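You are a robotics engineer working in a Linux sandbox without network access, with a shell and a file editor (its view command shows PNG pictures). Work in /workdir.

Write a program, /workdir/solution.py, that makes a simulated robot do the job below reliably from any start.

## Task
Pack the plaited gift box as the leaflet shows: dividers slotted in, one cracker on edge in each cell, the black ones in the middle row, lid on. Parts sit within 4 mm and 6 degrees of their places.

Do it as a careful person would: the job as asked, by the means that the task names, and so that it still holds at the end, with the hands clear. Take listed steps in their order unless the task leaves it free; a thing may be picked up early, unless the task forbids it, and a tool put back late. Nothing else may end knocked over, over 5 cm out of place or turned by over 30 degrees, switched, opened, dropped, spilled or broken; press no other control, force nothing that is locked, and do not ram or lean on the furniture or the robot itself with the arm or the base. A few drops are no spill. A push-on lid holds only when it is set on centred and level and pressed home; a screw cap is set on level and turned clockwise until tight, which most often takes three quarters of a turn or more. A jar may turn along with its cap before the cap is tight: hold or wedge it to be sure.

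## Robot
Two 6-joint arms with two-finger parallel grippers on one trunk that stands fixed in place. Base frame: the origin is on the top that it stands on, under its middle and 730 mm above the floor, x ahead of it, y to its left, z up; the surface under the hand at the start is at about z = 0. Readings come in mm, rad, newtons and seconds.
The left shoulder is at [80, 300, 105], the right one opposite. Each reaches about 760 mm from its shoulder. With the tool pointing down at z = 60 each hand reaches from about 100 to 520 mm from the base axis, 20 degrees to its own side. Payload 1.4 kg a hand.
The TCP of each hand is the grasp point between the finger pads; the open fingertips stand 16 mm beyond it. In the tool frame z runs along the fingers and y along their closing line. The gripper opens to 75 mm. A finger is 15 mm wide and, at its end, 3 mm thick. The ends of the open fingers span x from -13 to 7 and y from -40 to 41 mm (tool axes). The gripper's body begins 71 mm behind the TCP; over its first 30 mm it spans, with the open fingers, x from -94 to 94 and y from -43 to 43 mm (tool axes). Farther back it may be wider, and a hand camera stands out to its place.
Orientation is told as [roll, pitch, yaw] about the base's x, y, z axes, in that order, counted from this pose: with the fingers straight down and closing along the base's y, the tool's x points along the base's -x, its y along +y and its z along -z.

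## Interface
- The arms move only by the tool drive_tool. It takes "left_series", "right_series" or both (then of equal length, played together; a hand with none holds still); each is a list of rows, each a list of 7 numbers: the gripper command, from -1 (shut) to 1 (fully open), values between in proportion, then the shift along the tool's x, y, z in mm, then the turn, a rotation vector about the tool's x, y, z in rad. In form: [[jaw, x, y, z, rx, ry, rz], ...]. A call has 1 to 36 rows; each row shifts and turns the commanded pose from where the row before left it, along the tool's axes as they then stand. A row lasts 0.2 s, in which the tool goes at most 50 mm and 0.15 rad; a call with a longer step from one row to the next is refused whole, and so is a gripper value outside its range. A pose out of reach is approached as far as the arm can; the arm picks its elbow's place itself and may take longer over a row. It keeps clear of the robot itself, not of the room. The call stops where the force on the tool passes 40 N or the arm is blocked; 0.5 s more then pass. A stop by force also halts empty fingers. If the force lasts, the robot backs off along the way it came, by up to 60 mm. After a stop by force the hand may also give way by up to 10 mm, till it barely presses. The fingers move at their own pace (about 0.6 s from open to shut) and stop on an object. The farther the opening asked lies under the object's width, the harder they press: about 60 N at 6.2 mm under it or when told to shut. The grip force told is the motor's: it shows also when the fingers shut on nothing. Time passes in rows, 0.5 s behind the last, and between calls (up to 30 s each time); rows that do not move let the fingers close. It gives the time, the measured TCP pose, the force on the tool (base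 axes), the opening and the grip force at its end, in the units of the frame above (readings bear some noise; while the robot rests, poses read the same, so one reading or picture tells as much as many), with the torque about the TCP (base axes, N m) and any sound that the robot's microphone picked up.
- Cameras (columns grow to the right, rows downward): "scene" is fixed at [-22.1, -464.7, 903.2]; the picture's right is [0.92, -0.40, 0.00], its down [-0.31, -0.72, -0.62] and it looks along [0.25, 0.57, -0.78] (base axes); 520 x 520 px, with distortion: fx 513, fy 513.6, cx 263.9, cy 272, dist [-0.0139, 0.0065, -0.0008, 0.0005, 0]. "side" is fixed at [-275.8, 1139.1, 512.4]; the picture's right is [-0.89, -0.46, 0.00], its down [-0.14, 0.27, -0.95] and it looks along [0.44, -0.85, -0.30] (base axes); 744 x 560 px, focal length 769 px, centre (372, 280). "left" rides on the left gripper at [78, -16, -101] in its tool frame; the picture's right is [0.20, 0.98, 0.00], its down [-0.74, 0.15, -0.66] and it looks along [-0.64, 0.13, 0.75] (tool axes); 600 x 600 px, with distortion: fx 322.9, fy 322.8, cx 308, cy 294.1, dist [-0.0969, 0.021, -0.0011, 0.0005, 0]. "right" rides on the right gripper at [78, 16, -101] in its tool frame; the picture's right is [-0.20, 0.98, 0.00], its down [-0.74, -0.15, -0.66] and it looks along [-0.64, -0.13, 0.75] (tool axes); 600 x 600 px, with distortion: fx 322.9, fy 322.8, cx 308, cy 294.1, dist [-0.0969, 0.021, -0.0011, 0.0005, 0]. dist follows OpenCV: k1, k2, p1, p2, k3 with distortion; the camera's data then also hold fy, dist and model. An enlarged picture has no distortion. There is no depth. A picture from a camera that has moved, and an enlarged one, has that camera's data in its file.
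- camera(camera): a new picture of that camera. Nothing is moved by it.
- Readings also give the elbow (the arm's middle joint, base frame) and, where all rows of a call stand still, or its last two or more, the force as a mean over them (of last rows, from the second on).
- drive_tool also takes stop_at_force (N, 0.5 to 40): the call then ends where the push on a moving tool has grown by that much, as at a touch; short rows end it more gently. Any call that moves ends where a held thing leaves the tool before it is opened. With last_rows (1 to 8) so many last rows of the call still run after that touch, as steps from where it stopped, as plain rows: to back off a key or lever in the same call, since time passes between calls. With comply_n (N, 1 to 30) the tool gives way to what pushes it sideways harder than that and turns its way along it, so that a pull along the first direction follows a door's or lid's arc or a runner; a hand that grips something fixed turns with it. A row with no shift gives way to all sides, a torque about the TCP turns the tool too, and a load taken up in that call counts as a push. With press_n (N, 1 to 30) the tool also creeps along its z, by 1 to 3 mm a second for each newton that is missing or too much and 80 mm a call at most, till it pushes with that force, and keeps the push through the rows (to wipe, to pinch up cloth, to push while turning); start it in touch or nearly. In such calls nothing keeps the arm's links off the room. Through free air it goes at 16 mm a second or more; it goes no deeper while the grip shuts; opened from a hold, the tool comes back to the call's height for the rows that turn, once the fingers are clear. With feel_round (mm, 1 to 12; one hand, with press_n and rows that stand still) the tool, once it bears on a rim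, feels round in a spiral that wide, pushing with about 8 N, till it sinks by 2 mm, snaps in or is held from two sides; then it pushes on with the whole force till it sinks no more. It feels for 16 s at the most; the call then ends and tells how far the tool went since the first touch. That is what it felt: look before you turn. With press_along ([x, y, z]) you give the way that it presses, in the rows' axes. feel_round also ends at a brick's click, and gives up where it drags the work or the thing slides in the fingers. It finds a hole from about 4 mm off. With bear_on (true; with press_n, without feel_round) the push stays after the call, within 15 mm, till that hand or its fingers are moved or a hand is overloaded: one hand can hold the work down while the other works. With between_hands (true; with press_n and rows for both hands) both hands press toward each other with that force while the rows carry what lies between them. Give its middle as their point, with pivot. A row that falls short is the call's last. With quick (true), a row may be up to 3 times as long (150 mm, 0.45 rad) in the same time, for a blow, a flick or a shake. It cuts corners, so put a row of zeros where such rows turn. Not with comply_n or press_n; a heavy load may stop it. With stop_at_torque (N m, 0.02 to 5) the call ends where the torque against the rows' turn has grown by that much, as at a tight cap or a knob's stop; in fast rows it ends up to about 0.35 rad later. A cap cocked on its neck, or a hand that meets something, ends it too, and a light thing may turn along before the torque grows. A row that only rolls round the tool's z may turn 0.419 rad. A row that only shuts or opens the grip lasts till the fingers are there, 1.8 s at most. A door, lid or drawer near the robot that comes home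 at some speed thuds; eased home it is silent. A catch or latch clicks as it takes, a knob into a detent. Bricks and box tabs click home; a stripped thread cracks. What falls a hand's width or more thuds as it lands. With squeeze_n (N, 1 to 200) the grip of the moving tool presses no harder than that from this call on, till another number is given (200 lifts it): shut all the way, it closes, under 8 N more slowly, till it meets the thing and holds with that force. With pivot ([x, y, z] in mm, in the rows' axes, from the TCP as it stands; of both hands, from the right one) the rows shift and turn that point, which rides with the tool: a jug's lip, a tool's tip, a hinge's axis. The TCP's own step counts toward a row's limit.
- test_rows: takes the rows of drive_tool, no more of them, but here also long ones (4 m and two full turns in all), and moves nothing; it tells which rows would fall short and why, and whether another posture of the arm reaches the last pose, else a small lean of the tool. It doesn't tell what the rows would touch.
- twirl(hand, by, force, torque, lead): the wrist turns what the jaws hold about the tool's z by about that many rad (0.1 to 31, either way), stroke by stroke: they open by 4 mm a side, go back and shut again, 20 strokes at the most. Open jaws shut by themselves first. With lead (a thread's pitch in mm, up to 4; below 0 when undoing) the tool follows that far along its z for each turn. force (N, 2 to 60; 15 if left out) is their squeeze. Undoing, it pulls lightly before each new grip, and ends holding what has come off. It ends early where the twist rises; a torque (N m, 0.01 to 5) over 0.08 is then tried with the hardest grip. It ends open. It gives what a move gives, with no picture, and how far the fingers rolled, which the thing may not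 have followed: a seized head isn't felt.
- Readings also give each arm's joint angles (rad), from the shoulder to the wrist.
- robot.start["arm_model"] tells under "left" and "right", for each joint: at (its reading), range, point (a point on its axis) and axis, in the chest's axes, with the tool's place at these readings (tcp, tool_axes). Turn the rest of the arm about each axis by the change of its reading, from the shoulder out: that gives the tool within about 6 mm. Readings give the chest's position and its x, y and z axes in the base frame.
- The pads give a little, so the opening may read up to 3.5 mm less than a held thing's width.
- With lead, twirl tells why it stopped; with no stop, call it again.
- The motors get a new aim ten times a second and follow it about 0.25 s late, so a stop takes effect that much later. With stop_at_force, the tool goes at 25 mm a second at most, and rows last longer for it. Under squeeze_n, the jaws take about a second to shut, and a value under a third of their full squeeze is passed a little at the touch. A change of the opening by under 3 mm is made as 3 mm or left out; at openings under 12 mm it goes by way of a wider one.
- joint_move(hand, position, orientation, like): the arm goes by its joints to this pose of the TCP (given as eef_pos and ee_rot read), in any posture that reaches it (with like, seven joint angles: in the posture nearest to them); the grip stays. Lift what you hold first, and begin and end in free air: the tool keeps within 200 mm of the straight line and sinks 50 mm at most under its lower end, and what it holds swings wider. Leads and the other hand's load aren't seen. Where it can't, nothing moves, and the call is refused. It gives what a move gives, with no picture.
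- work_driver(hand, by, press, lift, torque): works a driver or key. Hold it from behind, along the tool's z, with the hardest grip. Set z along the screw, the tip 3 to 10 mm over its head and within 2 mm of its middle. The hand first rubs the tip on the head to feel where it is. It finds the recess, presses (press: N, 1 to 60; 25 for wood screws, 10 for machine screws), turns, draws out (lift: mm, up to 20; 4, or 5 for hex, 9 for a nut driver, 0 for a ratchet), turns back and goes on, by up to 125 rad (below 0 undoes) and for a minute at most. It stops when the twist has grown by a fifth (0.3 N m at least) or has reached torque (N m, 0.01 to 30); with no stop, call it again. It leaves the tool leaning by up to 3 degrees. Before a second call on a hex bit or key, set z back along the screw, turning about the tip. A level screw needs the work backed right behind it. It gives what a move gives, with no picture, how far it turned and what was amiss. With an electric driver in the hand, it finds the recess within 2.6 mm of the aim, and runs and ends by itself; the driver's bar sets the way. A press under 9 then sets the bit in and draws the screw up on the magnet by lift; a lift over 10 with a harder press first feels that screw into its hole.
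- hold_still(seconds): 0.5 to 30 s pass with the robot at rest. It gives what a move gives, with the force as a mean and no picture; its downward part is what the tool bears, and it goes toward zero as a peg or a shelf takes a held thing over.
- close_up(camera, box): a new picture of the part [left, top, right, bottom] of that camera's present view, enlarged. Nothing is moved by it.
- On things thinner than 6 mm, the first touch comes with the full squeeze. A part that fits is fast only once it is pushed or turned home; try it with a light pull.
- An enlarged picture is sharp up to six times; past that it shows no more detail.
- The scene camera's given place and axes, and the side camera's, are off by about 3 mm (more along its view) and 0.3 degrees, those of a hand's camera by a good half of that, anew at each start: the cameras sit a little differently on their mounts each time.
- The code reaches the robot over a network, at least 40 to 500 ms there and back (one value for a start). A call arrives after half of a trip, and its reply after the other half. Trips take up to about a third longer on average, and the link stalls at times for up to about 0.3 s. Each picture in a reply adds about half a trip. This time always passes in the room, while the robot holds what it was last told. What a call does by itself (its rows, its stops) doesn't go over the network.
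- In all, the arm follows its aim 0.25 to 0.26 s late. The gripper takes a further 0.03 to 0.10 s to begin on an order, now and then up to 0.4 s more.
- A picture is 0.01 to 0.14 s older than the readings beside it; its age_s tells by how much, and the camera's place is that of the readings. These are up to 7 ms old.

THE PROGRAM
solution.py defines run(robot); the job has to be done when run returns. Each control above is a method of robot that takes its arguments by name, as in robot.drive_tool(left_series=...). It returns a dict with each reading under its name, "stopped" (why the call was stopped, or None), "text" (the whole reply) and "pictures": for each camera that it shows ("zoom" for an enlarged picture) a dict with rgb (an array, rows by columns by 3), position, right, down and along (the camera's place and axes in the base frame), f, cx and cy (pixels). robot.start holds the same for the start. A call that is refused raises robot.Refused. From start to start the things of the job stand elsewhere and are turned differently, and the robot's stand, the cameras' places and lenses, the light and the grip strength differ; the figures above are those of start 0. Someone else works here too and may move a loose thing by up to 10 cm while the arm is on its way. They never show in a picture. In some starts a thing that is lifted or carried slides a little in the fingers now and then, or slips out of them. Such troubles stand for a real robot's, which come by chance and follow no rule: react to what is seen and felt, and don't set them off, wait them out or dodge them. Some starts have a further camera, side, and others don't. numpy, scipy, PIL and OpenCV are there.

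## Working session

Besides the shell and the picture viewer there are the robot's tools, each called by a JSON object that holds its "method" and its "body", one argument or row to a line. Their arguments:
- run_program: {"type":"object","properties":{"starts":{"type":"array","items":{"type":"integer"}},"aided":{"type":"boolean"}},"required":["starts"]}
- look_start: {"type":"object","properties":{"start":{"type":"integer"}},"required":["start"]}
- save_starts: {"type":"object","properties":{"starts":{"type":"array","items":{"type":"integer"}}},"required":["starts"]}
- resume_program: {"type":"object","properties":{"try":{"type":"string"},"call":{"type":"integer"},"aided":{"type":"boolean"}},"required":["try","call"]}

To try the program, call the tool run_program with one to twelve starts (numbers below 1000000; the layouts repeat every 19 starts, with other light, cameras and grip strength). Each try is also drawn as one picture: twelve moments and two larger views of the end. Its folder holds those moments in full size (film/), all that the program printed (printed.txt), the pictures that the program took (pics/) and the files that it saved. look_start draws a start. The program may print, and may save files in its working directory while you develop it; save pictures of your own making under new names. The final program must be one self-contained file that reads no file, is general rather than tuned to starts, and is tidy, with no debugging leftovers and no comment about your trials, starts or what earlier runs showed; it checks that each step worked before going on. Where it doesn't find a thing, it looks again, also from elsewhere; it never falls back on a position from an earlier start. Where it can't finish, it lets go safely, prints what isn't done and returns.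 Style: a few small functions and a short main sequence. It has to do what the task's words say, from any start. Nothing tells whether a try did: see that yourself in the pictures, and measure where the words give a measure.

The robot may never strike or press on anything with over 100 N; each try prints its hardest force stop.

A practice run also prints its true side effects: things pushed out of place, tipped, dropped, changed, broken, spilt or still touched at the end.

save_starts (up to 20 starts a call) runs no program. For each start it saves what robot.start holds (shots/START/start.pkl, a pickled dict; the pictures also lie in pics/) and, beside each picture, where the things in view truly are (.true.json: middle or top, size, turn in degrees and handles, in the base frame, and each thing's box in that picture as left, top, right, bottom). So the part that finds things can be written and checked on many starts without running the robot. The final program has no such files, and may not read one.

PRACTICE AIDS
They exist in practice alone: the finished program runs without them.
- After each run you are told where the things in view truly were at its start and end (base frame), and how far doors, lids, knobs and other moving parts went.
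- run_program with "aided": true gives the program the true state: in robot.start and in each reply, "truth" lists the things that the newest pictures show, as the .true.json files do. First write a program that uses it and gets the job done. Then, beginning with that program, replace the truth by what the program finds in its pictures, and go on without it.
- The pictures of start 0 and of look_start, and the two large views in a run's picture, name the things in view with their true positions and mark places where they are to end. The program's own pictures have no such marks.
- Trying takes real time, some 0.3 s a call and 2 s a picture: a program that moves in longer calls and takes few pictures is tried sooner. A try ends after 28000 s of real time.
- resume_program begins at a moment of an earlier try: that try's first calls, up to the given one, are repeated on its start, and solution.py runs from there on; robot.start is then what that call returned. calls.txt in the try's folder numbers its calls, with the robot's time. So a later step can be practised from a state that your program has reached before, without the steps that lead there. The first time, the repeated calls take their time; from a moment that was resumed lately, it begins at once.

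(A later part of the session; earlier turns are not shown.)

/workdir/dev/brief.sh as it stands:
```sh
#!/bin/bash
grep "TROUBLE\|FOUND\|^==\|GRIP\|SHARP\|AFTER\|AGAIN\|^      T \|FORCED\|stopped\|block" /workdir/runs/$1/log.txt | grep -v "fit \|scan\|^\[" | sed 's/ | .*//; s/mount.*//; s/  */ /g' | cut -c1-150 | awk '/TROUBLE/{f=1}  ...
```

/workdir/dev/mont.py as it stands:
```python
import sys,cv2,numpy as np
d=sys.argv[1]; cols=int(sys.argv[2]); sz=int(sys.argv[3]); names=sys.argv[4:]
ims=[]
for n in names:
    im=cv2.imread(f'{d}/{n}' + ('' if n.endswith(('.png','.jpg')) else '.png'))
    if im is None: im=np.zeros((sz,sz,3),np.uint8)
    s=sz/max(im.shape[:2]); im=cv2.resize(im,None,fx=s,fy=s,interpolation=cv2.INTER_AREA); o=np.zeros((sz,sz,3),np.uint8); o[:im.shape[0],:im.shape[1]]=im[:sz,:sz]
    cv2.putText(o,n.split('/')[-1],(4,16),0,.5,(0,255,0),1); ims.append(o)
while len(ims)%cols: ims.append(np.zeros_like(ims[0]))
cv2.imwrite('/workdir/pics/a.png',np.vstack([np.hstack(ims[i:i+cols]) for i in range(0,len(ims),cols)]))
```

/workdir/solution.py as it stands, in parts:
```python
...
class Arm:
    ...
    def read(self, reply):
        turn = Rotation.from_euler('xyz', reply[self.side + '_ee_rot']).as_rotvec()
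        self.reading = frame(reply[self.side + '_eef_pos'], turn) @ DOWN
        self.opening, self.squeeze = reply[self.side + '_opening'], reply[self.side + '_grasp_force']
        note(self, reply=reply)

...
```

{"method": "run_program", "body": {
  "starts": [209,211,213,216,222,225,226,229,231],
  "aided": true
}}

```text
start 209: the program ran to its end; ended at 1164 s after 575 calls; force stops 0; side effects: none; picture: runs/067_start209/film.png
truly, at the start (base frame, mm): plaited lid middle [433.0, -148.0, 36.0], turned -78.0 degrees; long cream divider middle [449.0, 294.0, 27.0], turned -95.0 degrees; long cream divider middle [487.0, 290.0, 27.0], turned -95.0 degrees; short brown divider middle [411.0, 297.0, 27.0], turned -95.0 degrees; black fried cracker middle [149.0, 237.0, 38.0], turned -73.0 degrees; yellow fried cracker middle [202.0, 254.0, 38.0], turned -73.0 degrees; pink fried cracker middle [255.0, 271.0, 38.0], turned -73.0 degrees; pink fried cracker middle [134.0, -159.0, 38.0], turned -60.0 degrees; black fried cracker middle [183.0, -131.0, 38.0], turned -60.0 degrees; yellow fried cracker middle [231.0, -102.0, 38.0], turned -60.0 degrees; slotted block middle [449.0, 294.0, 9.0], turned -95.0 degrees; orange crank wheel middle [308.0, 445.0, 23.0], turned -90.0 degrees; cooling stand middle [202.0, 254.0, 17.0], turned -73.0 degrees; clear lid middle [445.0, 490.0, 13.0], turned -90.0 degrees; plaited gift box middle [290.0, 70.0, 32.0], turned -90.0 degrees; cooling stand middle [183.0, -131.0, 17.0], turned -60.0 degrees
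truly, at the end (base frame, mm): plaited lid middle [433.0, -148.0, 36.0], turned -78.0 degrees; long cream divider middle [307.0, 69.0, 32.0], turned -90.0 degrees; long cream divider middle [272.0, 69.0, 32.0], turned -90.0 degrees; short brown divider middle [290.0, 70.0, 32.0], turned -180.0 degrees; black fried cracker middle [149.0, 237.0, 38.0], turned -73.0 degrees; yellow fried cracker middle [202.0, 254.0, 38.0], turned -73.0 degrees; pink fried cracker middle [255.0, 271.0, 38.0], turned -73.0 degrees; pink fried cracker middle [134.0, -159.0, 38.0], turned -60.0 degrees; black fried cracker middle [183.0, -131.0, 38.0], turned -60.0 degrees; yellow fried cracker middle [231.0, -102.0, 38.0], turned -60.0 degrees
Trouble with the long part: it slips out of the fingers.
long ok.
Trouble with the long part: it slips out of the fingers.
Trouble with the long part: it has turned in the fingers.
Trouble with the long part: the hand does not get there.
long ok.
Trouble with the short part: it slips out of the fingers.
short ok.

start 211: the program ran to its end; ended at 3958 s after 1482 calls; force stops 0; side effects: none; picture: runs/067_start211/film.png
truly, at the start (base frame, mm): plaited lid middle [457.0, -212.0, 36.0], turned -92.0 degrees; long cream divider middle [461.0, 15.0, 27.0], turned -84.0 degrees; long cream divider middle [499.0, 19.0, 27.0], turned -84.0 degrees; short brown divider middle [423.0, 11.0, 27.0], turned -84.0 degrees; black fried cracker middle [239.0, 162.0, 38.0], turned -104.0 degrees; yellow fried cracker middle [293.0, 148.0, 38.0], turned -104.0 degrees; pink fried cracker middle [348.0, 135.0, 38.0], turned -104.0 degrees; pink fried cracker middle [225.0, -293.0, 38.0], turned -71.0 degrees; black fried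 cracker middle [278.0, -276.0, 38.0], turned -71.0 degrees; yellow fried cracker middle [332.0, -258.0, 38.0], turned -71.0 degrees; clear lid middle [445.0, 340.0, 13.0], turned -90.0 degrees; orange crank wheel middle [308.0, 295.0, 23.0], turned -90.0 degrees; white gear middle [320.0, 390.0, 6.0], turned -90.0 degrees; cooling stand middle [278.0, -276.0, 17.0], turned -71.0 degrees; brass bush middle [235.0, 320.0, 5.0], turned -90.0 degrees; cooling stand middle [293.0, 148.0, 17.0], turned -104.0 degrees
truly, at the end (base frame, mm): plaited lid middle [457.0, -215.0, 36.0], turned -92.0 degrees; long cream divider middle [307.0, -80.0, 32.0], turned -90.0 degrees; long cream divider middle [377.0, -53.0, 15.0], turned -86.0 degrees; short brown divider middle [374.0, -6.0, 18.0], turned -85.0 degrees; black fried cracker middle [239.0, 162.0, 38.0], turned -104.0 degrees; yellow fried cracker middle [293.0, 148.0, 38.0], turned -104.0 degrees; pink fried cracker middle [348.0, 135.0, 38.0], turned -104.0 degrees; pink fried cracker middle [225.0, -293.0, 38.0], turned -71.0 degrees; black fried cracker middle [278.0, -276.0, 38.0], turned -71.0 degrees; yellow fried cracker middle [332.0, -258.0, 38.0], turned -71.0 degrees
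Trouble with the long part: it slips out of the fingers.
Trouble with the long part: it has turned in the fingers.
Trouble with the long part: it does not go in.
long ok.
Trouble with the long part: it slips out of the fingers.
Trouble with the long part: the hand does not get there.
Trouble with the long part: no hand can get at it.
Trouble with the long part: the fingers shut on nothing.
Trouble with the long part: no hand can get at it.
Trouble with the long part: the hand is held up.
long FAILED the hand is held up
Trouble with the short part: it slips out of the fingers.
Trouble with the short part: the hand is held up.
Trouble with the short part: the hand is held up.
Trouble with the short part: the hand is held up.
Trouble with the short part: the hand is held up.
Trouble with the short part: the hand is held up.
short FAILED the hand is held up

start 213: the program ran to its end; ended at 2663 s after 1955 calls; force stops 0; side effects: none; picture: runs/067_start213/film.png
truly, at the start (base frame, mm): plaited lid middle [468.0, -190.0, 36.0], turned -91.0 degrees; long cream divider middle [449.0, 171.0, 27.0], turned -76.0 degrees; long cream divider middle [486.0, 180.0, 27.0], turned -76.0 degrees; short brown divider middle [412.0, 162.0, 27.0], turned -76.0 degrees; black fried cracker middle [146.0, 217.0, 38.0], turned -103.0 degrees; yellow fried cracker middle [201.0, 205.0, 38.0], turned -103.0 degrees; pink fried cracker middle [256.0, 192.0, 38.0], turned -103.0 degrees; pink fried cracker middle [249.0, -229.0, 38.0], turned -71.0 degrees; black fried cracker middle [302.0, -211.0, 38.0], turned -71.0 degrees; yellow fried cracker middle [355.0, -193.0, 38.0], turned -71.0 degrees; orange crank wheel middle [308.0, 395.0, 23.0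], turned -90.0 degrees; cooling stand middle [302.0, -211.0, 17.0], turned -71.0 degrees; slotted block middle [449.0, 171.0, 9.0], turned -76.0 degrees; clear lid middle [445.0, 440.0, 13.0], turned -90.0 degrees; brass bush middle [235.0, 420.0, 5.0], turned -90.0 degrees; white gear middle [320.0, 490.0, 6.0], turned -90.0 degrees
truly, at the end (base frame, mm): plaited lid middle [468.0, -190.0, 36.0], turned -91.0 degrees; long cream divider middle [309.0, 21.0, 32.0], turned -90.0 degrees; long cream divider middle [274.0, 20.0, 32.0], turned -90.0 degrees; short brown divider middle [177.0, -145.0, 22.0], turned 0.0 degrees; black fried cracker middle [146.0, 217.0, 38.0], turned -103.0 degrees; yellow fried cracker middle [201.0, 205.0, 38.0], turned -103.0 degrees; pink fried cracker middle [256.0, 192.0, 38.0], turned -103.0 degrees; pink fried cracker middle [249.0, -229.0, 38.0], turned -71.0 degrees; black fried cracker middle [302.0, -211.0, 38.0], turned -71.0 degrees; yellow fried cracker middle [355.0, -193.0, 38.0], turned -71.0 degrees
Trouble with the long part: it slips out of the fingers.
long ok.
Trouble with the long part: it slips out of the fingers.
long ok.
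Trouble with the short part: it slips out of the fingers.
Trouble with the short part: it does not go in.
Trouble with the short part: it does not go in.
Trouble with the short part: it does not go in.
Trouble with the short part: it does not go in.
Trouble with the short part: it does not go in.
short FAILED it does not go in

start 216: the program ran to its end; ended at 961 s after 482 calls; force stops 0; side effects: none; picture: runs/067_start216/film.png
truly, at the start (base frame, mm): plaited lid middle [461.0, -299.0, 36.0], turned -87.0 degrees; long cream divider middle [441.0, 134.0, 27.0], turned -79.0 degrees; long cream divider middle [478.0, 141.0, 27.0], turned -79.0 degrees; short brown divider middle [404.0, 127.0, 27.0], turned -79.0 degrees; black fried cracker middle [182.0, 162.0, 38.0], turned -96.0 degrees; yellow fried cracker middle [237.0, 156.0, 38.0], turned -96.0 degrees; pink fried cracker middle [293.0, 150.0, 38.0], turned -96.0 degrees; pink fried cracker middle [233.0, -325.0, 38.0], turned -57.0 degrees; black fried cracker middle [280.0, -294.0, 38.0], turned -57.0 degrees; yellow fried cracker middle [327.0, -263.0, 38.0], turned -57.0 degrees; clear lid middle [445.0, 340.0, 13.0], turned -90.0 degrees; orange crank wheel middle [308.0, 295.0, 23.0], turned -90.0 degrees; cooling stand middle [280.0, -294.0, 17.0], turned -57.0 degrees; white gear middle [320.0, 390.0, 6.0], turned -90.0 degrees; brass bush middle [235.0, 320.0, 5.0], turned -90.0 degrees; slotted block middle [441.0, 134.0, 9.0], turned -79.0 degrees
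truly, at the end (base frame, mm): plaited lid middle [461.0, -299.0, 36.0], turned -87.0 degrees; long cream divider middle [309.0, -81.0, 32.0], turned 90.0 degrees; long cream divider middle [274.0, -81.0, 32.0], turned 90.0 degrees; short brown divider middle [292.0, -81.0, 32.0], turned -180.0 degrees; black fried cracker middle [182.0, 162.0, 38.0], turned -96.0 degrees; yellow fried cracker middle [237.0, 156.0, 38.0], turned -96.0 degrees; pink fried cracker middle [293.0, 150.0, 38.0], turned -96.0 degrees; pink fried cracker middle [233.0, -325.0, 38.0], turned -57.0 degrees; black fried cracker middle [280.0, -294.0, 38.0], turned -57.0 degrees; yellow fried cracker middle [327.0, -263.0, 38.0], turned -57.0 degrees
Trouble with the long part: it slips out of the fingers.
long ok.
Trouble with the long part: it slips out of the fingers.
long ok.
Trouble with the short part: it slips out of the fingers.
short ok.

start 222: the program ran to its end; ended at 1731 s after 684 calls; force stops 1, the hardest at 40 N; side effects: none; picture: runs/067_start222/film.png
truly, at the start (base frame, mm): plaited lid middle [453.0, -162.0, 36.0], turned -99.0 degrees; long cream divider middle [444.0, 61.0, 27.0], turned -94.0 degrees; long cream divider middle [482.0, 58.0, 27.0], turned -94.0 degrees; short brown divider middle [406.0, 64.0, 27.0], turned -94.0 degrees; black fried cracker middle [225.0, 144.0, 38.0], turned -95.0 degrees; yellow fried cracker middle [281.0, 139.0, 38.0], turned -95.0 degrees; pink fried cracker middle [337.0, 135.0, 38.0], turned -95.0 degrees; pink fried cracker middle [202.0, -291.0, 38.0], turned -121.0 degrees; black fried cracker middle [250.0, -320.0, 38.0], turned -121.0 degrees; yellow fried cracker middle [298.0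, -349.0, 38.0], turned -121.0 degrees; clear lid middle [445.0, 340.0, 13.0], turned -90.0 degrees; orange crank wheel middle [308.0, 295.0, 23.0], turned -90.0 degrees; white gear middle [320.0, 390.0, 6.0], turned -90.0 degrees; cooling stand middle [250.0, -320.0, 17.0], turned -121.0 degrees; brass bush middle [235.0, 320.0, 5.0], turned -90.0 degrees; red rubber pad middle [245.0, 395.0, 5.0], turned -90.0 degrees
truly, at the end (base frame, mm): plaited lid middle [453.0, -162.0, 36.0], turned -99.0 degrees; long cream divider middle [308.0, -81.0, 32.0], turned 90.0 degrees; long cream divider middle [378.0, -34.0, 14.0], turned -86.0 degrees; short brown divider middle [418.0, -327.0, 50.0], turned 0.0 degrees; black fried cracker middle [225.0, 144.0, 38.0], turned -95.0 degrees; yellow fried cracker middle [281.0, 139.0, 38.0], turned -95.0 degrees; pink fried cracker middle [337.0, 135.0, 38.0], turned -95.0 degrees; pink fried cracker middle [202.0, -291.0, 38.0], turned -121.0 degrees; black fried cracker middle [250.0, -320.0, 38.0], turned -121.0 degrees; yellow fried cracker middle [298.0, -349.0, 38.0], turned -121.0 degrees
Trouble with the long part: it slips out of the fingers.
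long ok.
Trouble with the long part: it slips out of the fingers.
Trouble with the long part: the fingers shut on something else.
Trouble with the long part: the hand does not get there.
Trouble with the long part: the hand is held up.
Trouble with the long part: no hand can get at it.
Trouble with the long part: the hand is held up.
long FAILED the hand is held up
Trouble with the short part: it slips out of the fingers.
Trouble with the short part: the hand is held up.
Trouble with the short part: the hand does not get there.
Trouble with the short part: the fingers shut on nothing.
Trouble with the short part: the short cannot be seen where expected.
Trouble with the short part: the short cannot be seen where expected.
short FAILED the short cannot be seen where expected

start 225: the program ran to its end; ended at 4054 s after 1343 calls; force stops 2, the hardest at 40 N; side effects: none; picture: runs/067_start225/film.png
truly, at the start (base frame, mm): plaited lid middle [420.0, -230.0, 36.0], turned -90.0 degrees; long cream divider middle [385.0, 186.0, 27.0], turned -93.0 degrees; long cream divider middle [423.0, 184.0, 27.0], turned -93.0 degrees; short brown divider middle [347.0, 188.0, 27.0], turned -93.0 degrees; black fried cracker middle [172.0, 220.0, 38.0], turned -112.0 degrees; yellow fried cracker middle [224.0, 199.0, 38.0], turned -112.0 degrees; pink fried cracker middle [276.0, 178.0, 38.0], turned -112.0 degrees; pink fried cracker middle [206.0, -266.0, 38.0], turned -70.0 degrees; black fried cracker middle [258.0, -247.0, 38.0], turned -70.0 degrees; yellow fried cracker middle [311.0, -227.0, 38.0], turned -70.0 degrees; clear lid middle [395.0, 390.0, 13.0], turned -90.0 degrees; slotted block middle [385.0, 186.0, 9.0], turned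 -93.0 degrees; cooling stand middle [258.0, -247.0, 17.0], turned -70.0 degrees; orange crank wheel middle [258.0, 345.0, 23.0], turned -90.0 degrees; white gear middle [270.0, 440.0, 6.0], turned -90.0 degrees; cooling stand middle [224.0, 199.0, 17.0], turned -112.0 degrees
truly, at the end (base frame, mm): plaited lid middle [419.0, -239.0, 36.0], turned -86.0 degrees; long cream divider middle [378.0, -112.0, 37.0], turned -176.0 degrees; long cream divider middle [393.0, -86.0, 41.0], turned 1.0 degrees; short brown divider middle [401.0, -56.0, 34.0], turned 4.0 degrees; black fried cracker middle [172.0, 220.0, 39.0], turned -112.0 degrees; yellow fried cracker middle [224.0, 199.0, 39.0], turned -112.0 degrees; pink fried cracker middle [276.0, 178.0, 39.0], turned -112.0 degrees; pink fried cracker middle [206.0, -266.0, 38.0], turned -70.0 degrees; black fried cracker middle [258.0, -247.0, 38.0], turned -70.0 degrees; yellow fried cracker middle [311.0, -227.0, 38.0], turned -70.0 degrees
Trouble with the long part: it slips out of the fingers.
Trouble with the long part: the box cannot be seen where expected.
Trouble with the long part: the hand is held up.
Trouble with the long part: the hand is held up.
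Trouble with the long part: the hand is held up.
Trouble with the long part: the hand is held up.
long FAILED the hand is held up
Trouble with the long part: it slips out of the fingers.
Trouble with the long part: the box cannot be seen where expected.
Trouble with the long part: the hand is held up.
long FAILED it is not to be found
Trouble with the short part: it slips out of the fingers.
Trouble with the short part: the box cannot be seen where expected.
Trouble with the short part: the box cannot be seen where expected.
Trouble with the short part: the box cannot be seen where expected.
Trouble with the short part: the box cannot be seen where expected.
Trouble with the short part: the box cannot be seen where expected.
short FAILED the box cannot be seen where expected

start 226: the program ran to its end; ended at 1186 s after 581 calls; force stops 0; side effects: none; picture: runs/067_start226/film.png
truly, at the start (base frame, mm): plaited lid middle [441.0, -96.0, 36.0], turned -96.0 degrees; long cream divider middle [449.0, 204.0, 27.0], turned -99.0 degrees; long cream divider middle [486.0, 199.0, 27.0], turned -99.0 degrees; short brown divider middle [411.0, 210.0, 27.0], turned -99.0 degrees; black fried cracker middle [180.0, 247.0, 38.0], turned -93.0 degrees; yellow fried cracker middle [236.0, 244.0, 38.0], turned -93.0 degrees; pink fried cracker middle [292.0, 241.0, 38.0], turned -93.0 degrees; pink fried cracker middle [173.0, -175.0, 38.0], turned -93.0 degrees; black fried cracker middle [228.0, -178.0, 38.0], turned -93.0 degrees; yellow fried cracker middle [284.0, -181.0, 38.0], turned -93.0 degrees; slotted block middle [449.0, 204.0, 9.0], turned -99.0 degrees; orange crank wheel middle [308.0, 395.0, 23.0], turned -90.0 degrees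; clear lid middle [445.0, 440.0, 13.0], turned -90.0 degrees; cooling stand middle [236.0, 244.0, 17.0], turned -93.0 degrees; brass bush middle [235.0, 420.0, 5.0], turned -90.0 degrees; cooling stand middle [228.0, -178.0, 17.0], turned -93.0 degrees
truly, at the end (base frame, mm): plaited lid middle [441.0, -98.0, 36.0], turned -96.0 degrees; long cream divider middle [307.0, 19.0, 32.0], turned -90.0 degrees; long cream divider middle [423.0, 83.0, 2.0], turned 121.0 degrees; short brown divider middle [290.0, 19.0, 32.0], turned -1.0 degrees; black fried cracker middle [180.0, 247.0, 38.0], turned -93.0 degrees; yellow fried cracker middle [236.0, 244.0, 38.0], turned -93.0 degrees; pink fried cracker middle [292.0, 241.0, 38.0], turned -93.0 degrees; pink fried cracker middle [173.0, -175.0, 38.0], turned -93.0 degrees; black fried cracker middle [228.0, -178.0, 38.0], turned -93.0 degrees; yellow fried cracker middle [284.0, -181.0, 38.0], turned -93.0 degrees
Trouble with the long part: it slips out of the fingers.
long ok.
Trouble with the long part: it slips out of the fingers.
Trouble with the long part: it slips out of the fingers.
Trouble with the long part: the fingers shut on nothing.
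Trouble with the long part: it slips out of the fingers.
Trouble with the long part: it slips out of the fingers.
Trouble with the long part: it slips out of the fingers.
long FAILED it slips out of the fingers
Trouble with the short part: it slips out of the fingers.
Trouble with the short part: it slips out of the fingers.
short ok.

start 229: the program ran to its end; ended at 1084 s after 466 calls; force stops 0; side effects: none; picture: runs/067_start229/film.png
truly, at the start (base frame, mm): plaited lid middle [448.0, -90.0, 36.0], turned -80.0 degrees; long cream divider middle [439.0, 143.0, 27.0], turned -94.0 degrees; long cream divider middle [477.0, 141.0, 27.0], turned -94.0 degrees; short brown divider middle [401.0, 145.0, 27.0], turned -94.0 degrees; black fried cracker middle [176.0, 124.0, 38.0], turned -53.0 degrees; yellow fried cracker middle [221.0, 158.0, 38.0], turned -53.0 degrees; pink fried cracker middle [266.0, 191.0, 38.0], turned -53.0 degrees; pink fried cracker middle [190.0, -185.0, 38.0], turned -116.0 degrees; black fried cracker middle [240.0, -210.0, 38.0], turned -116.0 degrees; yellow fried cracker middle [290.0, -235.0, 38.0], turned -116.0 degrees; orange crank wheel middle [308.0, 345.0, 23.0], turned -90.0 degrees; clear lid middle [445.0, 390.0, 13.0], turned -90.0 degrees; slotted block middle [439.0, 143.0, 9.0], turned -94.0 degrees; white gear middle [320.0, 440.0, 6.0], turned -90.0 degrees; cooling stand middle [240.0, -210.0, 17.0], turned -116.0 degrees; brass bush middle [235.0, 370.0, 5.0], turned -90.0 degrees
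truly, at the end (base frame, mm): plaited lid middle [448.0, -90.0, 36.0], turned -80.0 degrees; long cream divider middle [368.0, 79.0, 12.0], turned -71.0 degrees; long cream divider middle [272.0, -29.0, 32.0], turned -90.0 degrees; short brown divider middle [289.0, -29.0, 32.0], turned 0.0 degrees; black fried cracker middle [176.0, 124.0, 38.0], turned -53.0 degrees; yellow fried cracker middle [221.0, 158.0, 38.0], turned -53.0 degrees; pink fried cracker middle [266.0, 191.0, 38.0], turned -53.0 degrees; pink fried cracker middle [190.0, -185.0, 38.0], turned -116.0 degrees; black fried cracker middle [240.0, -210.0, 38.0], turned -116.0 degrees; yellow fried cracker middle [290.0, -235.0, 38.0], turned -116.0 degrees
Trouble with the long part: it slips out of the fingers.
Trouble with the long part: it slips out of the fingers.
Trouble with the long part: it slips out of the fingers.
Trouble with the long part: it slips out of the fingers.
Trouble with the long part: the hand does not get there.
Trouble with the long part: it slips out of the fingers.
long FAILED it slips out of the fingers
Trouble with the long part: it slips out of the fingers.
long ok.
Trouble with the short part: it slips out of the fingers.
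short ok.

start 231: the program ran to its end; ended at 2121 s after 724 calls; force stops 0; side effects: none; picture: runs/067_start231/film.png
truly, at the start (base frame, mm): plaited lid middle [450.0, -299.0, 36.0], turned 100.0 degrees; long cream divider middle [464.0, 75.0, 27.0], turned -98.0 degrees; long cream divider middle [501.0, 70.0, 27.0], turned -98.0 degrees; short brown divider middle [426.0, 80.0, 27.0], turned -98.0 degrees; black fried cracker middle [134.0, 79.0, 38.0], turned -60.0 degrees; yellow fried cracker middle [183.0, 106.0, 38.0], turned -60.0 degrees; pink fried cracker middle [231.0, 134.0, 38.0], turned -60.0 degrees; pink fried cracker middle [198.0, -308.0, 38.0], turned -110.0 degrees; black fried cracker middle [251.0, -327.0, 38.0], turned -110.0 degrees; yellow fried cracker middle [304.0, -346.0, 38.0], turned -110.0 degrees; clear lid middle [445.0, 340.0, 13.0], turned -90.0 degrees; orange crank wheel middle [308.0, 295.0, 23.0], turned -90.0 degrees; white gear middle [320.0, 390.0, 6.0], turned -90.0 degrees; cooling stand middle [251.0, -327.0, 17.0], turned -110.0 degrees; brass bush middle [235.0, 320.0, 5.0], turned -90.0 degrees; red rubber pad middle [245.0, 395.0, 5.0], turned -90.0 degrees
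truly, at the end (base frame, mm): plaited lid middle [450.0, -299.0, 36.0], turned 100.0 degrees; long cream divider middle [308.0, -80.0, 32.0], turned 90.0 degrees; long cream divider middle [277.0, -67.0, 57.0], turned -90.0 degrees; short brown divider middle [385.0, 86.0, 2.0], turned -97.0 degrees; black fried cracker middle [134.0, 79.0, 38.0], turned -60.0 degrees; yellow fried cracker middle [183.0, 106.0, 38.0], turned -60.0 degrees; pink fried cracker middle [231.0, 134.0, 38.0], turned -60.0 degrees; pink fried cracker middle [198.0, -308.0, 38.0], turned -110.0 degrees; black fried cracker middle [251.0, -327.0, 38.0], turned -110.0 degrees; yellow fried cracker middle [304.0, -346.0, 38.0], turned -110.0 degrees
Trouble with the long part: it slips out of the fingers.
Trouble with the long part: the hand does not get there.
long ok.
Trouble with the long part: it slips out of the fingers.
long FAILED it is not to be found
Trouble with the short part: it slips out of the fingers.
Trouble with the short part: the hand is held up.
Trouble with the short part: the hand is held up.
Trouble with the short part: the hand is held up.
Trouble with the short part: the hand is held up.
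Trouble with the short part: the hand is held up.
short FAILED the hand is held up
```

```bash
cd /workdir; echo 226; dev/brief.sh 067_start226 200 | awk '/FORCED/{n++} n>=1' | grep -v "^ T\|AFTER" | head -42 | cut -c1-135; echo 229; dev/brief.sh 067_start229 36 | grep -v "^ T" | cut -c1-135
```

```text
226
FORCED DROP [352.9 60.9 143. ]
TROUBLE long it slips out of the fingers
FOUND long h[60, 61, 62] in long at [83.7 55.2 19.5] z-row [ 2. -87. -50.] true-est [4.1 3.3 3.5] y-1 t51
FOUND long h[64, 66, 68] in long at [85.6 52.7 18.2] z-row [ 9. -86. -50.] true-est [1.4 3.2 1.2] y-1 t51
SHARP [2.04, 2.18] [378.3 68.4 15. ] [-0. 0.8 0.6] true-est [ 1.3 0.8 -0.9] y-1 t51
== long left False [ 0.3 -0.9 -0.4] 53.5 [395.2 68.1 0.9] [ 0.2 -0. 1. ]
GRIP [-3. 0.2 -3. -0.5 -0.2 0.3] 
TROUBLE long it slips out of the fingers
FOUND long h[75, 76, 77] in long at [68.8 38.1 22. ] z-row [ 0. 0. 100.] true-est [ 0.1 -16.3 7. ] y-1 t90
FOUND long h[79, 81, 83] in long at [86.1 40.6 26.5] z-row [ 32. -95. 8.] true-est [ 1.3 -2.2 -0.9] y-1 t90
SHARP [2.16, 2.39] [376.8 56.2 29.3] [ 0.3 1. -0. ] true-est [ 0.1 -0.4 -2.7] y-1 t90
== long left False [-0.3 -1. -0. ] 64 [398.8 56.4 29.8] [-0. 0.3 1. ]
GRIP [-2.5 0.2 -0.7 -0.1 -0.1 0.1] 
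== long right True [ 0.1 0. -1. ] 23 [295.7 46.5 257. ] [ 0.1 -0.8 0.6]
GRIP [ 0.2 0. -1.1 -0.1 0.4 -0. ] 
TROUBLE long the fingers shut on nothing
FOUND long h[102, 103, 104] in long at [131.6 64.9 1.5] z-row [ 0. 100. 0.] true-est [1. 0.5 0.2] y31 t90
FOUND long h[105, 106, 107] in long at [132.3 64.2 1.9] z-row [ -0. -100. 5.] true-est [ 0. -0.1 0.4] y31 t90
SHARP [2.04, 2.49] [426.3 80.4 2.4] [ 0. 1. -0.] true-est [-0.4 -0.4 -0. ] y31 t90
== long left False [-0.3 -1. -0. ] 55.5 [407.5 69. 3.4] [0. 0. 1.]
GRIP [-1.8 -0.8 -4.9 -0.3 0. -0.3] 
TROUBLE long it slips out of the fingers
FOUND long h[114, 115, 116] in long at [131.9 64.8 1.5] z-row [ -0. 100. 0.] true-est [-0.8 0.5 -0.3] y31 t90
FOUND long h[117, 118, 119] in long at [131.3 66.3 1.9] z-row [ 1. 100. 2.] true-est [2.3 0.1 0.6] y31 t90
SHARP [2.01, 2.47] [426. 80.1 2.5] [-0. -1. -0.] true-est [0.4 0.5 0.4] y31 t90
== long left False [ 0.3 1. -0. ] 55.5 [407.2 68.7 3.5] [0. 0. 1.]
GRIP [-1.5 -0.5 -5.2 0. 0.3 0.1] 
TROUBLE long it slips out of the fingers
FOUND long h[126, 127, 128] in long at [131.4 65.3 2.3] z-row [ 1. 100. -4.] true-est [ 1.9 -0.4 -0.7] y31 t90
FOUND long h[129, 130, 131] in long at [132.3 64.9 1.9] z-row [ -0. -100. 5.] true-est [-1.1 -0.1 -0.1] y31 t90
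SHARP [2.04, 2.49] [426.7 80.7 2.4] [ 0. 1. -0.] true-est [-0.9 -0.4 0.3] y31 t90
== long left False [-0.3 -1. -0. ] 55.5 [408. 69.2 3.4] [0. 0. 1.]
GRIP [-0.7 -1.2 -5.1 -0.3 0.5 -0.3] 
TROUBLE long it slips out of the fingers
== short left True [ 0.2 0. -1. ] 23 [416. 206.5 5. ] [0. 0. 1.]
GRIP [ 0. -0.2 -0.8 0.1 0.1 0.2] 
FORCED DROP [355.6 132.1 147.6]
TROUBLE short it slips out of the fingers
FOUND short h[150, 151, 152] in short at [ 54.6 123.5 19.6] z-row [ 5. -63. -77.] true-est [ 0.6 -0.3 -0.3] y34 t39
FOUND short h[154, 156, 158] in short at [ 53.4 123.5 19.9] z-row [ 6. 62. 78.] true-est [ 1.4 0.9 -0.6] y34 t39
SHARP [1.83, 1.34] [348.3 139.3 20.1] [0. 0.6 0.8] true-est [ 0.9 0.6 -0.6] y34 t39
== short left False [ 0. -0.9 -0.4] 53.5 [360. 146.9 3.1] [0.3 0.3 0.9]
229
TROUBLE long it slips out of the fingers
FOUND long h[11, 12, 13] in long at [ 75.4 111.3 13.8] z-row [ 2. 91. 41.] true-est [ 1.1 -2. 0.1] y21 t61
FOUND long h[15, 17, 19] in long at [ 75.3 109.6 11.5] z-row [ 3. -92. 39.] true-est [ 0.5 -0.4 0.3] y21 t61
SHARP [2.31, 2.17] [360.3 79.4 12.7] [-0. -0.9 0.4] true-est [-2.1 0.1 -1.3] y21 t61
== long left False [-0.3 0.9 -0.4] 62 [378.6 86.5 2.8] [0. 0. 1.]
GRIP [-3. 1.8 -2.7 -0.1 -0.3 0.1] 
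TROUBLE long it slips out of the fingers
FOUND long h[26, 27, 28] in long at [ 75. 112.4 11.8] z-row [ 5. 94. 34.] true-est [ 3.6 -0. 0.3] y21 t62
FOUND long h[30, 32, 34] in long at [ 75.5 110. 11.3] z-row [ -2. -91. -42.] true-est [ 1.1 -0.6 -0.2] y21 t62
SHARP [2.27, 2.42] [361.7 76.6 12.3] [0. 0.9 0.4] true-est [ 0.2 0.3 -1.4] y21 t62
== long left False [ 0.3 -0.9 -0.4] 53.5 [380.3 83.2 2.7] [0. 0. 1.]
GRIP [-3. 1.9 -3.2 0.1 -0.2 -0.1] 
TROUBLE long it slips out of the fingers
FOUND long h[42, 43, 44] in long at [ 79.9 107.6 1.5] z-row [ 0. 100. 0.] true-est [-2. 10.5 1.2] y20 t62
FOUND long h[46, 48, 50] in long at [ 77.3 108.4 10. ] z-row [ 3. -94. 33.] true-est [ 0.4 -2.2 -0.2] y20 t62
SHARP [2.33, 2.21] [362.6 77.7 12. ] [-0. -0.9 0.4] true-est [-1.7 -0.9 -1.8] y20 t62
== long left False [-0.3 0.9 -0.4] 53.5 [381.1 84.6 2.3] [0. 0. 1.]
GRIP [-2.5 2.4 -3.4 -0.2 -0.4 0.1] 
TROUBLE long it slips out of the fingers
FOUND long h[57, 58, 59] in long at [ 79.9 107. 1.5] z-row [ 0. 100. 0.] true-est [-2.5 10.5 1.1] y19 t62
FOUND long h[61, 63, 65] in long at [ 77.7 108.3 10.2] z-row [-3. 94. 35.] true-est [-0.6 1.8 0.2] y19 t62
SHARP [2.41, 2.3] [364. 76. 11.4] [0. 0.9 0.4] true-est [-0.4 1.1 -0.9] y19 t62
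== long left False [ 0.3 -0.9 -0.4] 53.5 [382.7 82.4 1.7] [0. 0. 1.]
GRIP [-1.1 2.7 -4.1 -0.1 0.2 -0.1] 
TROUBLE long the hand does not get there
FOUND long h[72, 73, 74] in long at [ 77.3 109.2 12.3] z-row [ -4. -92. 40.] true-est [-0.4 0. -0.7] y19 t62
FOUND long h[76, 78, 80] in long at [ 77.7 109.4 11.3] z-row [ -2. -91. 42.] true-est [-0.5 -0.7 0.2] y19 t62
SHARP [2.39, 2.26] [364.2 76. 11. ] [-0. -0.9 0.4] true-est [ 0.5 -1.4 -0.5] y19 t62
== long left False [-0.3 0.9 -0.4] 53.5 [383. 82.3 1.4] [-0. 0. 1.]
GRIP [-2.1 0.5 -4.4 0.5 0.5 0.1] 
TROUBLE long it slips out of the fingers
```

```bash
cd /workdir; awk '/^GRIP/{n++} n==6||n==7' runs/067_start226/log.txt | awk '/^GRIP/{f=1} f{print} /TROUBLE/{f=0}' | grep -v "fit \|fing" | cut -c1-170 | head -30; echo; awk '/^GRIP/{n++} n==2||n==3' runs/067_start229/log.txt | awk '/^GRIP/{f=1} f{print} /TROUBLE/{f=0}' | grep -v "fit \|fing" | cut -c1-170 | head -30
```

```text
GRIP [ 0.2  0.  -1.1 -0.1  0.4 -0. ] mount [ 1.2 -1.8  0.2] 26
  r t496 n1 sum [0. 0. 0.] at [293.1   4.9 273.1] F [0.0, 0.4, 0.3] op 0.0 42.9  
  r t497 n1 sum [0. 0. 0.] at [292.4   5.1 273.2] F [0.7, 0.6, 1.0] op 23.0 0.0  
  r t498 n6 sum [ -8.  -4. -39.] at [296.4 -27.1 297.9] F [-1.1, -0.2, -0.7] op 23.0 0.2  
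GRIP [-1.8 -0.8 -4.9 -0.3  0.  -0.3] mount [-2.4  0.1  1.2] 158
  l t603 n1 sum [0. 0. 0.] at [452.4  38.8  17.4] F [-0.5, 1.9, 2.9] op 51.0 0.2  
  l t604 n1 sum [0. 0. 0.] at [452.9  38.7  17.2] F [0.3, 0.8, 2.2] op 47.9 0.0  
  l t605 n1 sum [0. 0. 0.] at [453.1  38.9  17.1] F [-0.2, 0.7, 2.4] op 45.1 0.3  
  l t606 n1 sum [0. 0. 0.] at [453.3  39.   17.1] F [-0.6, 1.0, 2.4] op 43.4 7.7  
SLACK 42.0 0.0
  l t609 n5 sum [-11.3  -2.3 -33. ] at [454.   39.1  24.8] F [-0.9, 0.2, 0.3] op 42.0 0.0  

GRIP [-3.   1.8 -2.7 -0.1 -0.3  0.1] mount [0.1 2.  1.9] 48
  l t189 n1 sum [0. 0. 0.] at [341.7 135.5  16.9] F [-0.4, 0.6, 0.5] op 48.7 0.0  
  l t191 n1 sum [0. 0. 0.] at [342.3 135.4  16.7] F [0.9, 0.1, 3.1] op 45.8 0.1  
  l t192 n1 sum [0. 0. 0.] at [342.4 135.1  16.7] F [0.8, 1.2, 1.3] op 42.9 0.0  
  l t193 n1 sum [0. 0. 0.] at [342.6 135.5  16.6] F [-0.1, 0.2, 2.2] op 40.0 0.6  
  l t194 n1 sum [0. 0. 0.] at [343.5 135.1  18. ] F [-0.2, 0.5, 4.3] op 37.7 5.3  
SLACK 36.8 0.1
  l t198 n5 sum [-12.   -0.4 -32.9] at [339.9 135.8  23.2] F [-0.1, -0.7, -0.5] op 36.8 0.1  
GRIP [-3.   1.9 -3.2  0.1 -0.2 -0.1] mount [0.1 2.  1.7] 80
  l t293 n1 sum [0. 0. 0.] at [342.9 135.1  16.7] F [-1.0, 0.6, 1.2] op 49.0 0.0  
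  l t294 n1 sum [0. 0. 0.] at [343.1 134.8  16.9] F [0.9, 0.3, 2.2] op 45.8 0.1  
  l t295 n1 sum [0. 0. 0.] at [343.3 135.   16.8] F [-0.4, 0.1, 2.3] op 42.9 0.0  
  l t297 n1 sum [0. 0. 0.] at [343.5 134.8  16.8] F [-0.6, 0.6, 1.8] op 40.0 1.0  
  l t298 n1 sum [0. 0. 0.] at [343.6 134.7  16.9] F [-0.9, 2.0, 1.9] op 38.9 10.3  
SLACK 37.1 0.0
  l t301 n5 sum [-11.9  -0.2 -32.9] at [340.4 136.2  23.2] F [0.2, 1.0, -0.4] op 37.1 0.0  
```

```bash
cd /workdir; python3 - <<'E'
import glob,re,collections
for r in range(45,68):
    logs=sorted(glob.glob('runs/%03d_start*/log.txt'%r))
    if not logs: continue
    forced=sum('x_drop' in '' or 'dropped' in open(l.replace('log.txt','solution.py')).read() for l in logs)
    if forced: print(r,'forced'); continue
    out=[]
    for l in logs:
        T=[re.sub(r'@.*|\[.*','',x.split(' ',1)[1].strip())[:26] for x in open(l) if x.startswith('TROUBLE')]
        if T: out.append(l.split('/')[1][9:]+':'+'|'.join(T[:3]))
    print(r,len(logs),'; '.join(out)[:420])
E
```

```text
50 4 
51 4 
52 5 
53 3 130:yellow off |pink off ; 137:yellow slip|yellow the fingers shut on|yellow the fingers shut on; 145:pink off 
55 forced
56 forced
57 forced
58 forced
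59 6 146:black off |pink off |pink slip; 147:black off |black off |black the box is not where; 148:long it does not go in|long it does not go in|long it does not go in; 149:black off ; 150:yellow off |yellow off |yellow off ; 151:black off |yellow off |yellow the hand is held up
60 10 152:yellow off |yellow off ; 153:long it does not go in|short it does not go in|yellow off ; 154:yellow off |yellow off ; 156:black off |black off |yellow off ; 158:black off ; 160:yellow off |yellow off |yellow off ; 165:pink off ; 167:black off ; 170:black off |black off |pink off 
61 10 171:yellow off |yellow off |yellow slip; 172:black off ; 174:long the block is not wher; 177:black off ; 183:pink off |pink off 
62 forced
63 forced
64 forced
65 forced
67 forced
```

```bash
cd /workdir; grep "TROUBLE\|^==\|GRIP\|GAUGE\|SHARP\|AGAIN\|^ERR 3[0-9]\|^ERR 4[0-9]" runs/067_start213/log.txt | sed 's/ | .*//; s/mount.*//; s/  */ /g' | awk '/TROUBLE short/{f=1} f' | head -34 | cut -c1-130; echo; grep -n "TROUBLE" runs/067_start225/log.txt | head -3; awk '/TROUBLE/{n++} n==1' runs/067_start225/log.txt | grep -v "fing\|fit 0[0-9][0-9] long" | tail -22 | cut -c1-160
```

```text
TROUBLE short it slips out of the fingers
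SHARP [0.54, 0.41] [418.9 131.3 22.1] [-0. 0. 1.] true-est [7.6 6.3 4.9] y14 t5
== short left True [-0.1 0. -1. ] 23 [418.9 131.3 0.1] [0. 0. 1.]
GRIP [ 1.4 -0.9 2.8 0.3 0.2 0.2] 
GAUGE0 161 true-est [1.3 1.1 4.3] y0 t0
GAUGE true-est [-0.2 0.6 -0. ] y0 t0
ERR 46 [ 0.6 -0. 1. 0.1 0.1 0. ] true-est [0.4 0.1 0.5] y0 t0
ERR 42 [-0.3 1.3 2.4 0.2 0.1 0. ] true-est [0.3 0.8 0.1] y0 t0
ERR 38 [ 0.5 -0.4 -2.4 -0. -0.1 -0. ] true-est [ 0.5 0.4 -0.1] y0 t0
ERR 31 [ 0.3 -0.2 32.2 0.1 -0.1 0. ] true-est [ 0.7 0.2 -0.7] y0 t0
AGAIN
ERR 46 [ 0.2 0.9 3.2 0.4 -0.3 -0.1] true-est [-0.1 0.3 0.3] y0 t0
AGAIN
ERR 46 [ 0.1 -0.2 0.4 -0.2 -0.2 -0.1] true-est [-0.1 0.2 0.1] y0 t0
ERR 42 [-1.6 -0.1 -0.5 0. 0.4 0. ] true-est [0.5 1.1 0. ] y0 t0
ERR 38 [-1.7 -0.8 -1.6 0.1 0.3 0.4] true-est [ 0.6 -0.1 0.1] y0 t0
ERR 31 [ 0.3 -0.9 33.7 -0.1 0.3 0.5] true-est [ 0.6 -0.2 -0.2] y0 t0
AGAIN
ERR 46 [-0.4 0.9 1.4 0.2 0.1 -0.1] true-est [0.4 0.2 0.1] y0 t0
ERR 42 [ 0.8 -0.6 -1.1 0. -0.1 -0.2] true-est [ 0.2 0.6 -0.4] y0 t0
ERR 38 [ 0.5 -0.1 2.6 0.1 -0. -0.2] true-est [ 0.5 0.1 -0.1] y0 t0
ERR 31 [-1.3 -0.2 31.6 -0.1 -0.3 -0.1] true-est [ 0.4 0.2 -0.1] y0 t0
AGAIN
ERR 46 [-0.7 0.5 1.4 -0. -0. 0.1] true-est [ 0.7 -0. 0.1] y0 t1
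ERR 42 [-0.6 -0.8 -0.9 -0.3 0.1 0.1] true-est [ 0.6 0.2 -0.6] y0 t1
ERR 38 [-1. -0.2 -0.9 0.1 0.5 -0.3] true-est [ 0.8 0.7 -0.6] y0 t1
ERR 31 [ 0.1 1.3 31.4 -0. 0.5 -0.3] true-est [ 0.7 -0.3 -0.9] y0 t1
AGAIN
ERR 46 [-0.5 -0.5 1. 0.4 0.5 -0.2] true-est [0.4 0.1 0.5] y0 t1
ERR 42 [-0.4 -0.1 3.4 0.4 0.5 -0.1] true-est [0.2 0.8 0.1] y0 t1
ERR 38 [-0.3 0. 1.1 0.1 0.1 -0.1] true-est [ 1.3 0.5 -0.6] y0 t0
ERR 31 [-1.1 -1.6 30.8 0.1 0.1 -0.1] true-est [ 1.1 0.6 -0.3] y0 t0
AGAIN
ERR 46 [-0. -0.5 0.1 -0.1 -0.1 -0.1] true-est [ 0.1 -0. 0.4] y0 t0

56:TROUBLE long it slips out of the fingers
165:TROUBLE long the box cannot be seen where expected
490:TROUBLE long the hand is held up
  r t192 n1 sum [ 0.7 -1.4  6.9] at [263.6 -46.5 106.1] F [-1.1, -1.4, 0.1] op 23.5 0.1  
   fit 023 box            sc 0.43 n 1400 d [-0.5  0.5 -0.3] [-0.  0.  0.]
HOME 0.45 [ 0.2 -0.   0.   0.   0.   0. ]
  r t193 n1 sum [1.9 0.4 8.3] at [263.7 -46.9  97.6] F [-0.1, 0.6, 0.9] op 23.5 0.2  
   fit 024 box            sc 0.44 n 1327 d [-0.3  0.1 -0.2] [ 0.1 -0.   0. ]
HOME 0.47 [-1.3  0.  -0.1  0.  -0.   0. ]
  r t195 n1 sum [-0.4  0.6  8.1] at [263.8 -44.8  91.1] F [0.8, -0.1, 0.4] op 23.5 0.0  
   fit 025 box            sc 0.45 n 1286 d [-1.1  0.7  0.1] [-0.  -0.2  0.1]
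HOME 0.47 [-0.3  0.1 -0.   0.   0.  -0. ]
  r t196 n1 sum [0.1 1.6 7.8] at [261.  -42.9  84.8] F [-0.2, 0.0, 0.3] op 23.5 0.0  
   fit 026 box            sc 0.46 n 1250 d [0.2 0.  0.4] [-0.1 -0.  -0. ]
HOME 0.49 [-0.1 -0.  -0.   0.   0.  -0. ]
  r t198 n1 sum [ 2.3 -1.3  6.7] at [260.7 -42.7  77.4] F [-0.6, 0.9, 0.0] op 23.5 0.0  
   fit 027 box            sc 0.48 n 1165 d [ 0.6 -0.3 -0.1] [ 0.   0.1 -0.1]
HOME 0.48 [-0.2 -0.1 -0.   0.   0.  -0.1]
GRIP [ 0.3  0.7 -0.1 -0.1 -0.2  0.1] mount [-0.  -0.2  1.3] 26
  r t200 n1 sum [0. 0. 0.] at [261.7 -42.3  77.4] F [0.3, -0.2, 1.0] op 2.2 54.9  
  r t202 n5 sum [-10.1   3.9 -33.3] at [259. -43. 106.] F [0.2, -0.5, -2.8] op 2.2 55.1  
  r t206 n20 sum [ -4.2  48.  -27.9] at [231.  -27.4 140. ] F [1.8, 2.4, 0.4] op 2.2 55.4  
  l t220 n64 sum [  144.5 -1097.1  -316.7] at [243.6 175.5 166.9] F [-2.0, -0.8, -3.1] op 75.0 0.1  
  l t221 n1 sum [0. 0. 0.] at [243.5 175.2 166.8] F [-0.4, 0.1, 0.3] op 75.0 0.1  
   fit 028 box            sc 0.10 n 1128 d [2.2 1.3 0.4] [ 0.3  0.  -0.4]
```

```bash
cd /workdir; grep "TROUBLE\|SHARP\|AFTER\|GAUGE \|^      T .*long" runs/067_start213/log.txt | sed 's/  */ /g' | head -30 | cut -c1-150; grep "^ERR [12][0-9]\|^ERR [0-9] " runs/067_start213/log.txt | tail -3; python3 dev/mont.py runs 2 500 067_start225/v028.jpg 067_start213/fail2.png
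```

```text
 T lid(468,-190,36)y-91 t0 long(449,171,27)y-76 t0 long(486,180,27)y-76 t0 short(412,162,27)y-76 t0 black(146,217,38)y-103 t90 yellow(201,205,38)y-103
 T long(195,160,27)y-76 t0 short(121,142,27)y-76 t0 slotted(158,151,9)y-76 t0
TROUBLE long it slips out of the fingers
SHARP [1.47, 1.44] [298.7 12.9 56.4] [-0.3 -0. -0.9] true-est [0.4 1.3 0.2] y0 t19
GAUGE true-est [ 0.7 -0.4 0.7] y1 t179
 T long(17,0,44)y-89 t180
 T long(17,0,38)y-89 t180
 T long(17,0,32)y-89 t180
AFTER 0.22 [-0.2 -0.4 -0. 0.2 -0. -0.1] true-est [ 0.2 -0. 0.5] y1 t180
TROUBLE long it slips out of the fingers
 T long(151,107,27)y-76 t68 short(120,141,27)y-76 t7
SHARP [1.73, 1.91] [433.1 121.3 26.8] [ 0.2 -0.9 0.4] true-est [ 2.4 -0.8 -2.4] y14 t68
GAUGE true-est [ 1.3 -0.6 -0.1] y6 t5
 T long(-18,0,43)y-90 t1 box(0,0,32)y-90 t0
 T long(-17,-1,37)y-90 t1
 T long(-17,-1,33)y-90 t1
 T long(-18,0,32)y-90 t0
AFTER 0.45 [-0.2 -0.2 0.4 0.2 -0. -0. ] true-est [0.2 0.8 0.1] y0 t0
TROUBLE short it slips out of the fingers
SHARP [0.54, 0.41] [418.9 131.3 22.1] [-0. 0. 1.] true-est [7.6 6.3 4.9] y14 t5
GAUGE true-est [-0.2 0.6 -0. ] y0 t0
 T long(17,0,32)y-90 t179 box(0,0,32)y-90 t0
 T long(17,0,32)y-90 t180
 T long(16,-1,32)y-90 t180 long(-19,-1,32)y-90 t0 box(-1,-1,32)y-90 t0
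 T long(17,-1,32)y-90 t179
 T long(17,-1,32)y-90 t180
 T long(-18,-1,32)y-90 t0
 T long(18,-1,32)y-90 t180 long(-17,-1,32)y-90 t0 box(1,-1,32)y-90 t0
 T long(18,-1,32)y-90 t179 box(0,-1,32)y-90 t0
 T long(-18,-1,32)y-90 t0
ERR 25 [ 0.7  0.4 23.9  0.2  0.5  0.1] true-est [ 0.1 -0.3  0.6] y0 t1
ERR 18 [ 0.6  0.3 21.8  0.3  0.6  0.2] true-est [ 0.1 -0.2  0.7] y0 t1
ERR 11 [ 0.8  0.5 21.6  0.6  0.2  0.2] true-est [ 0.1 -0.3 -0.1] y0 t1
```

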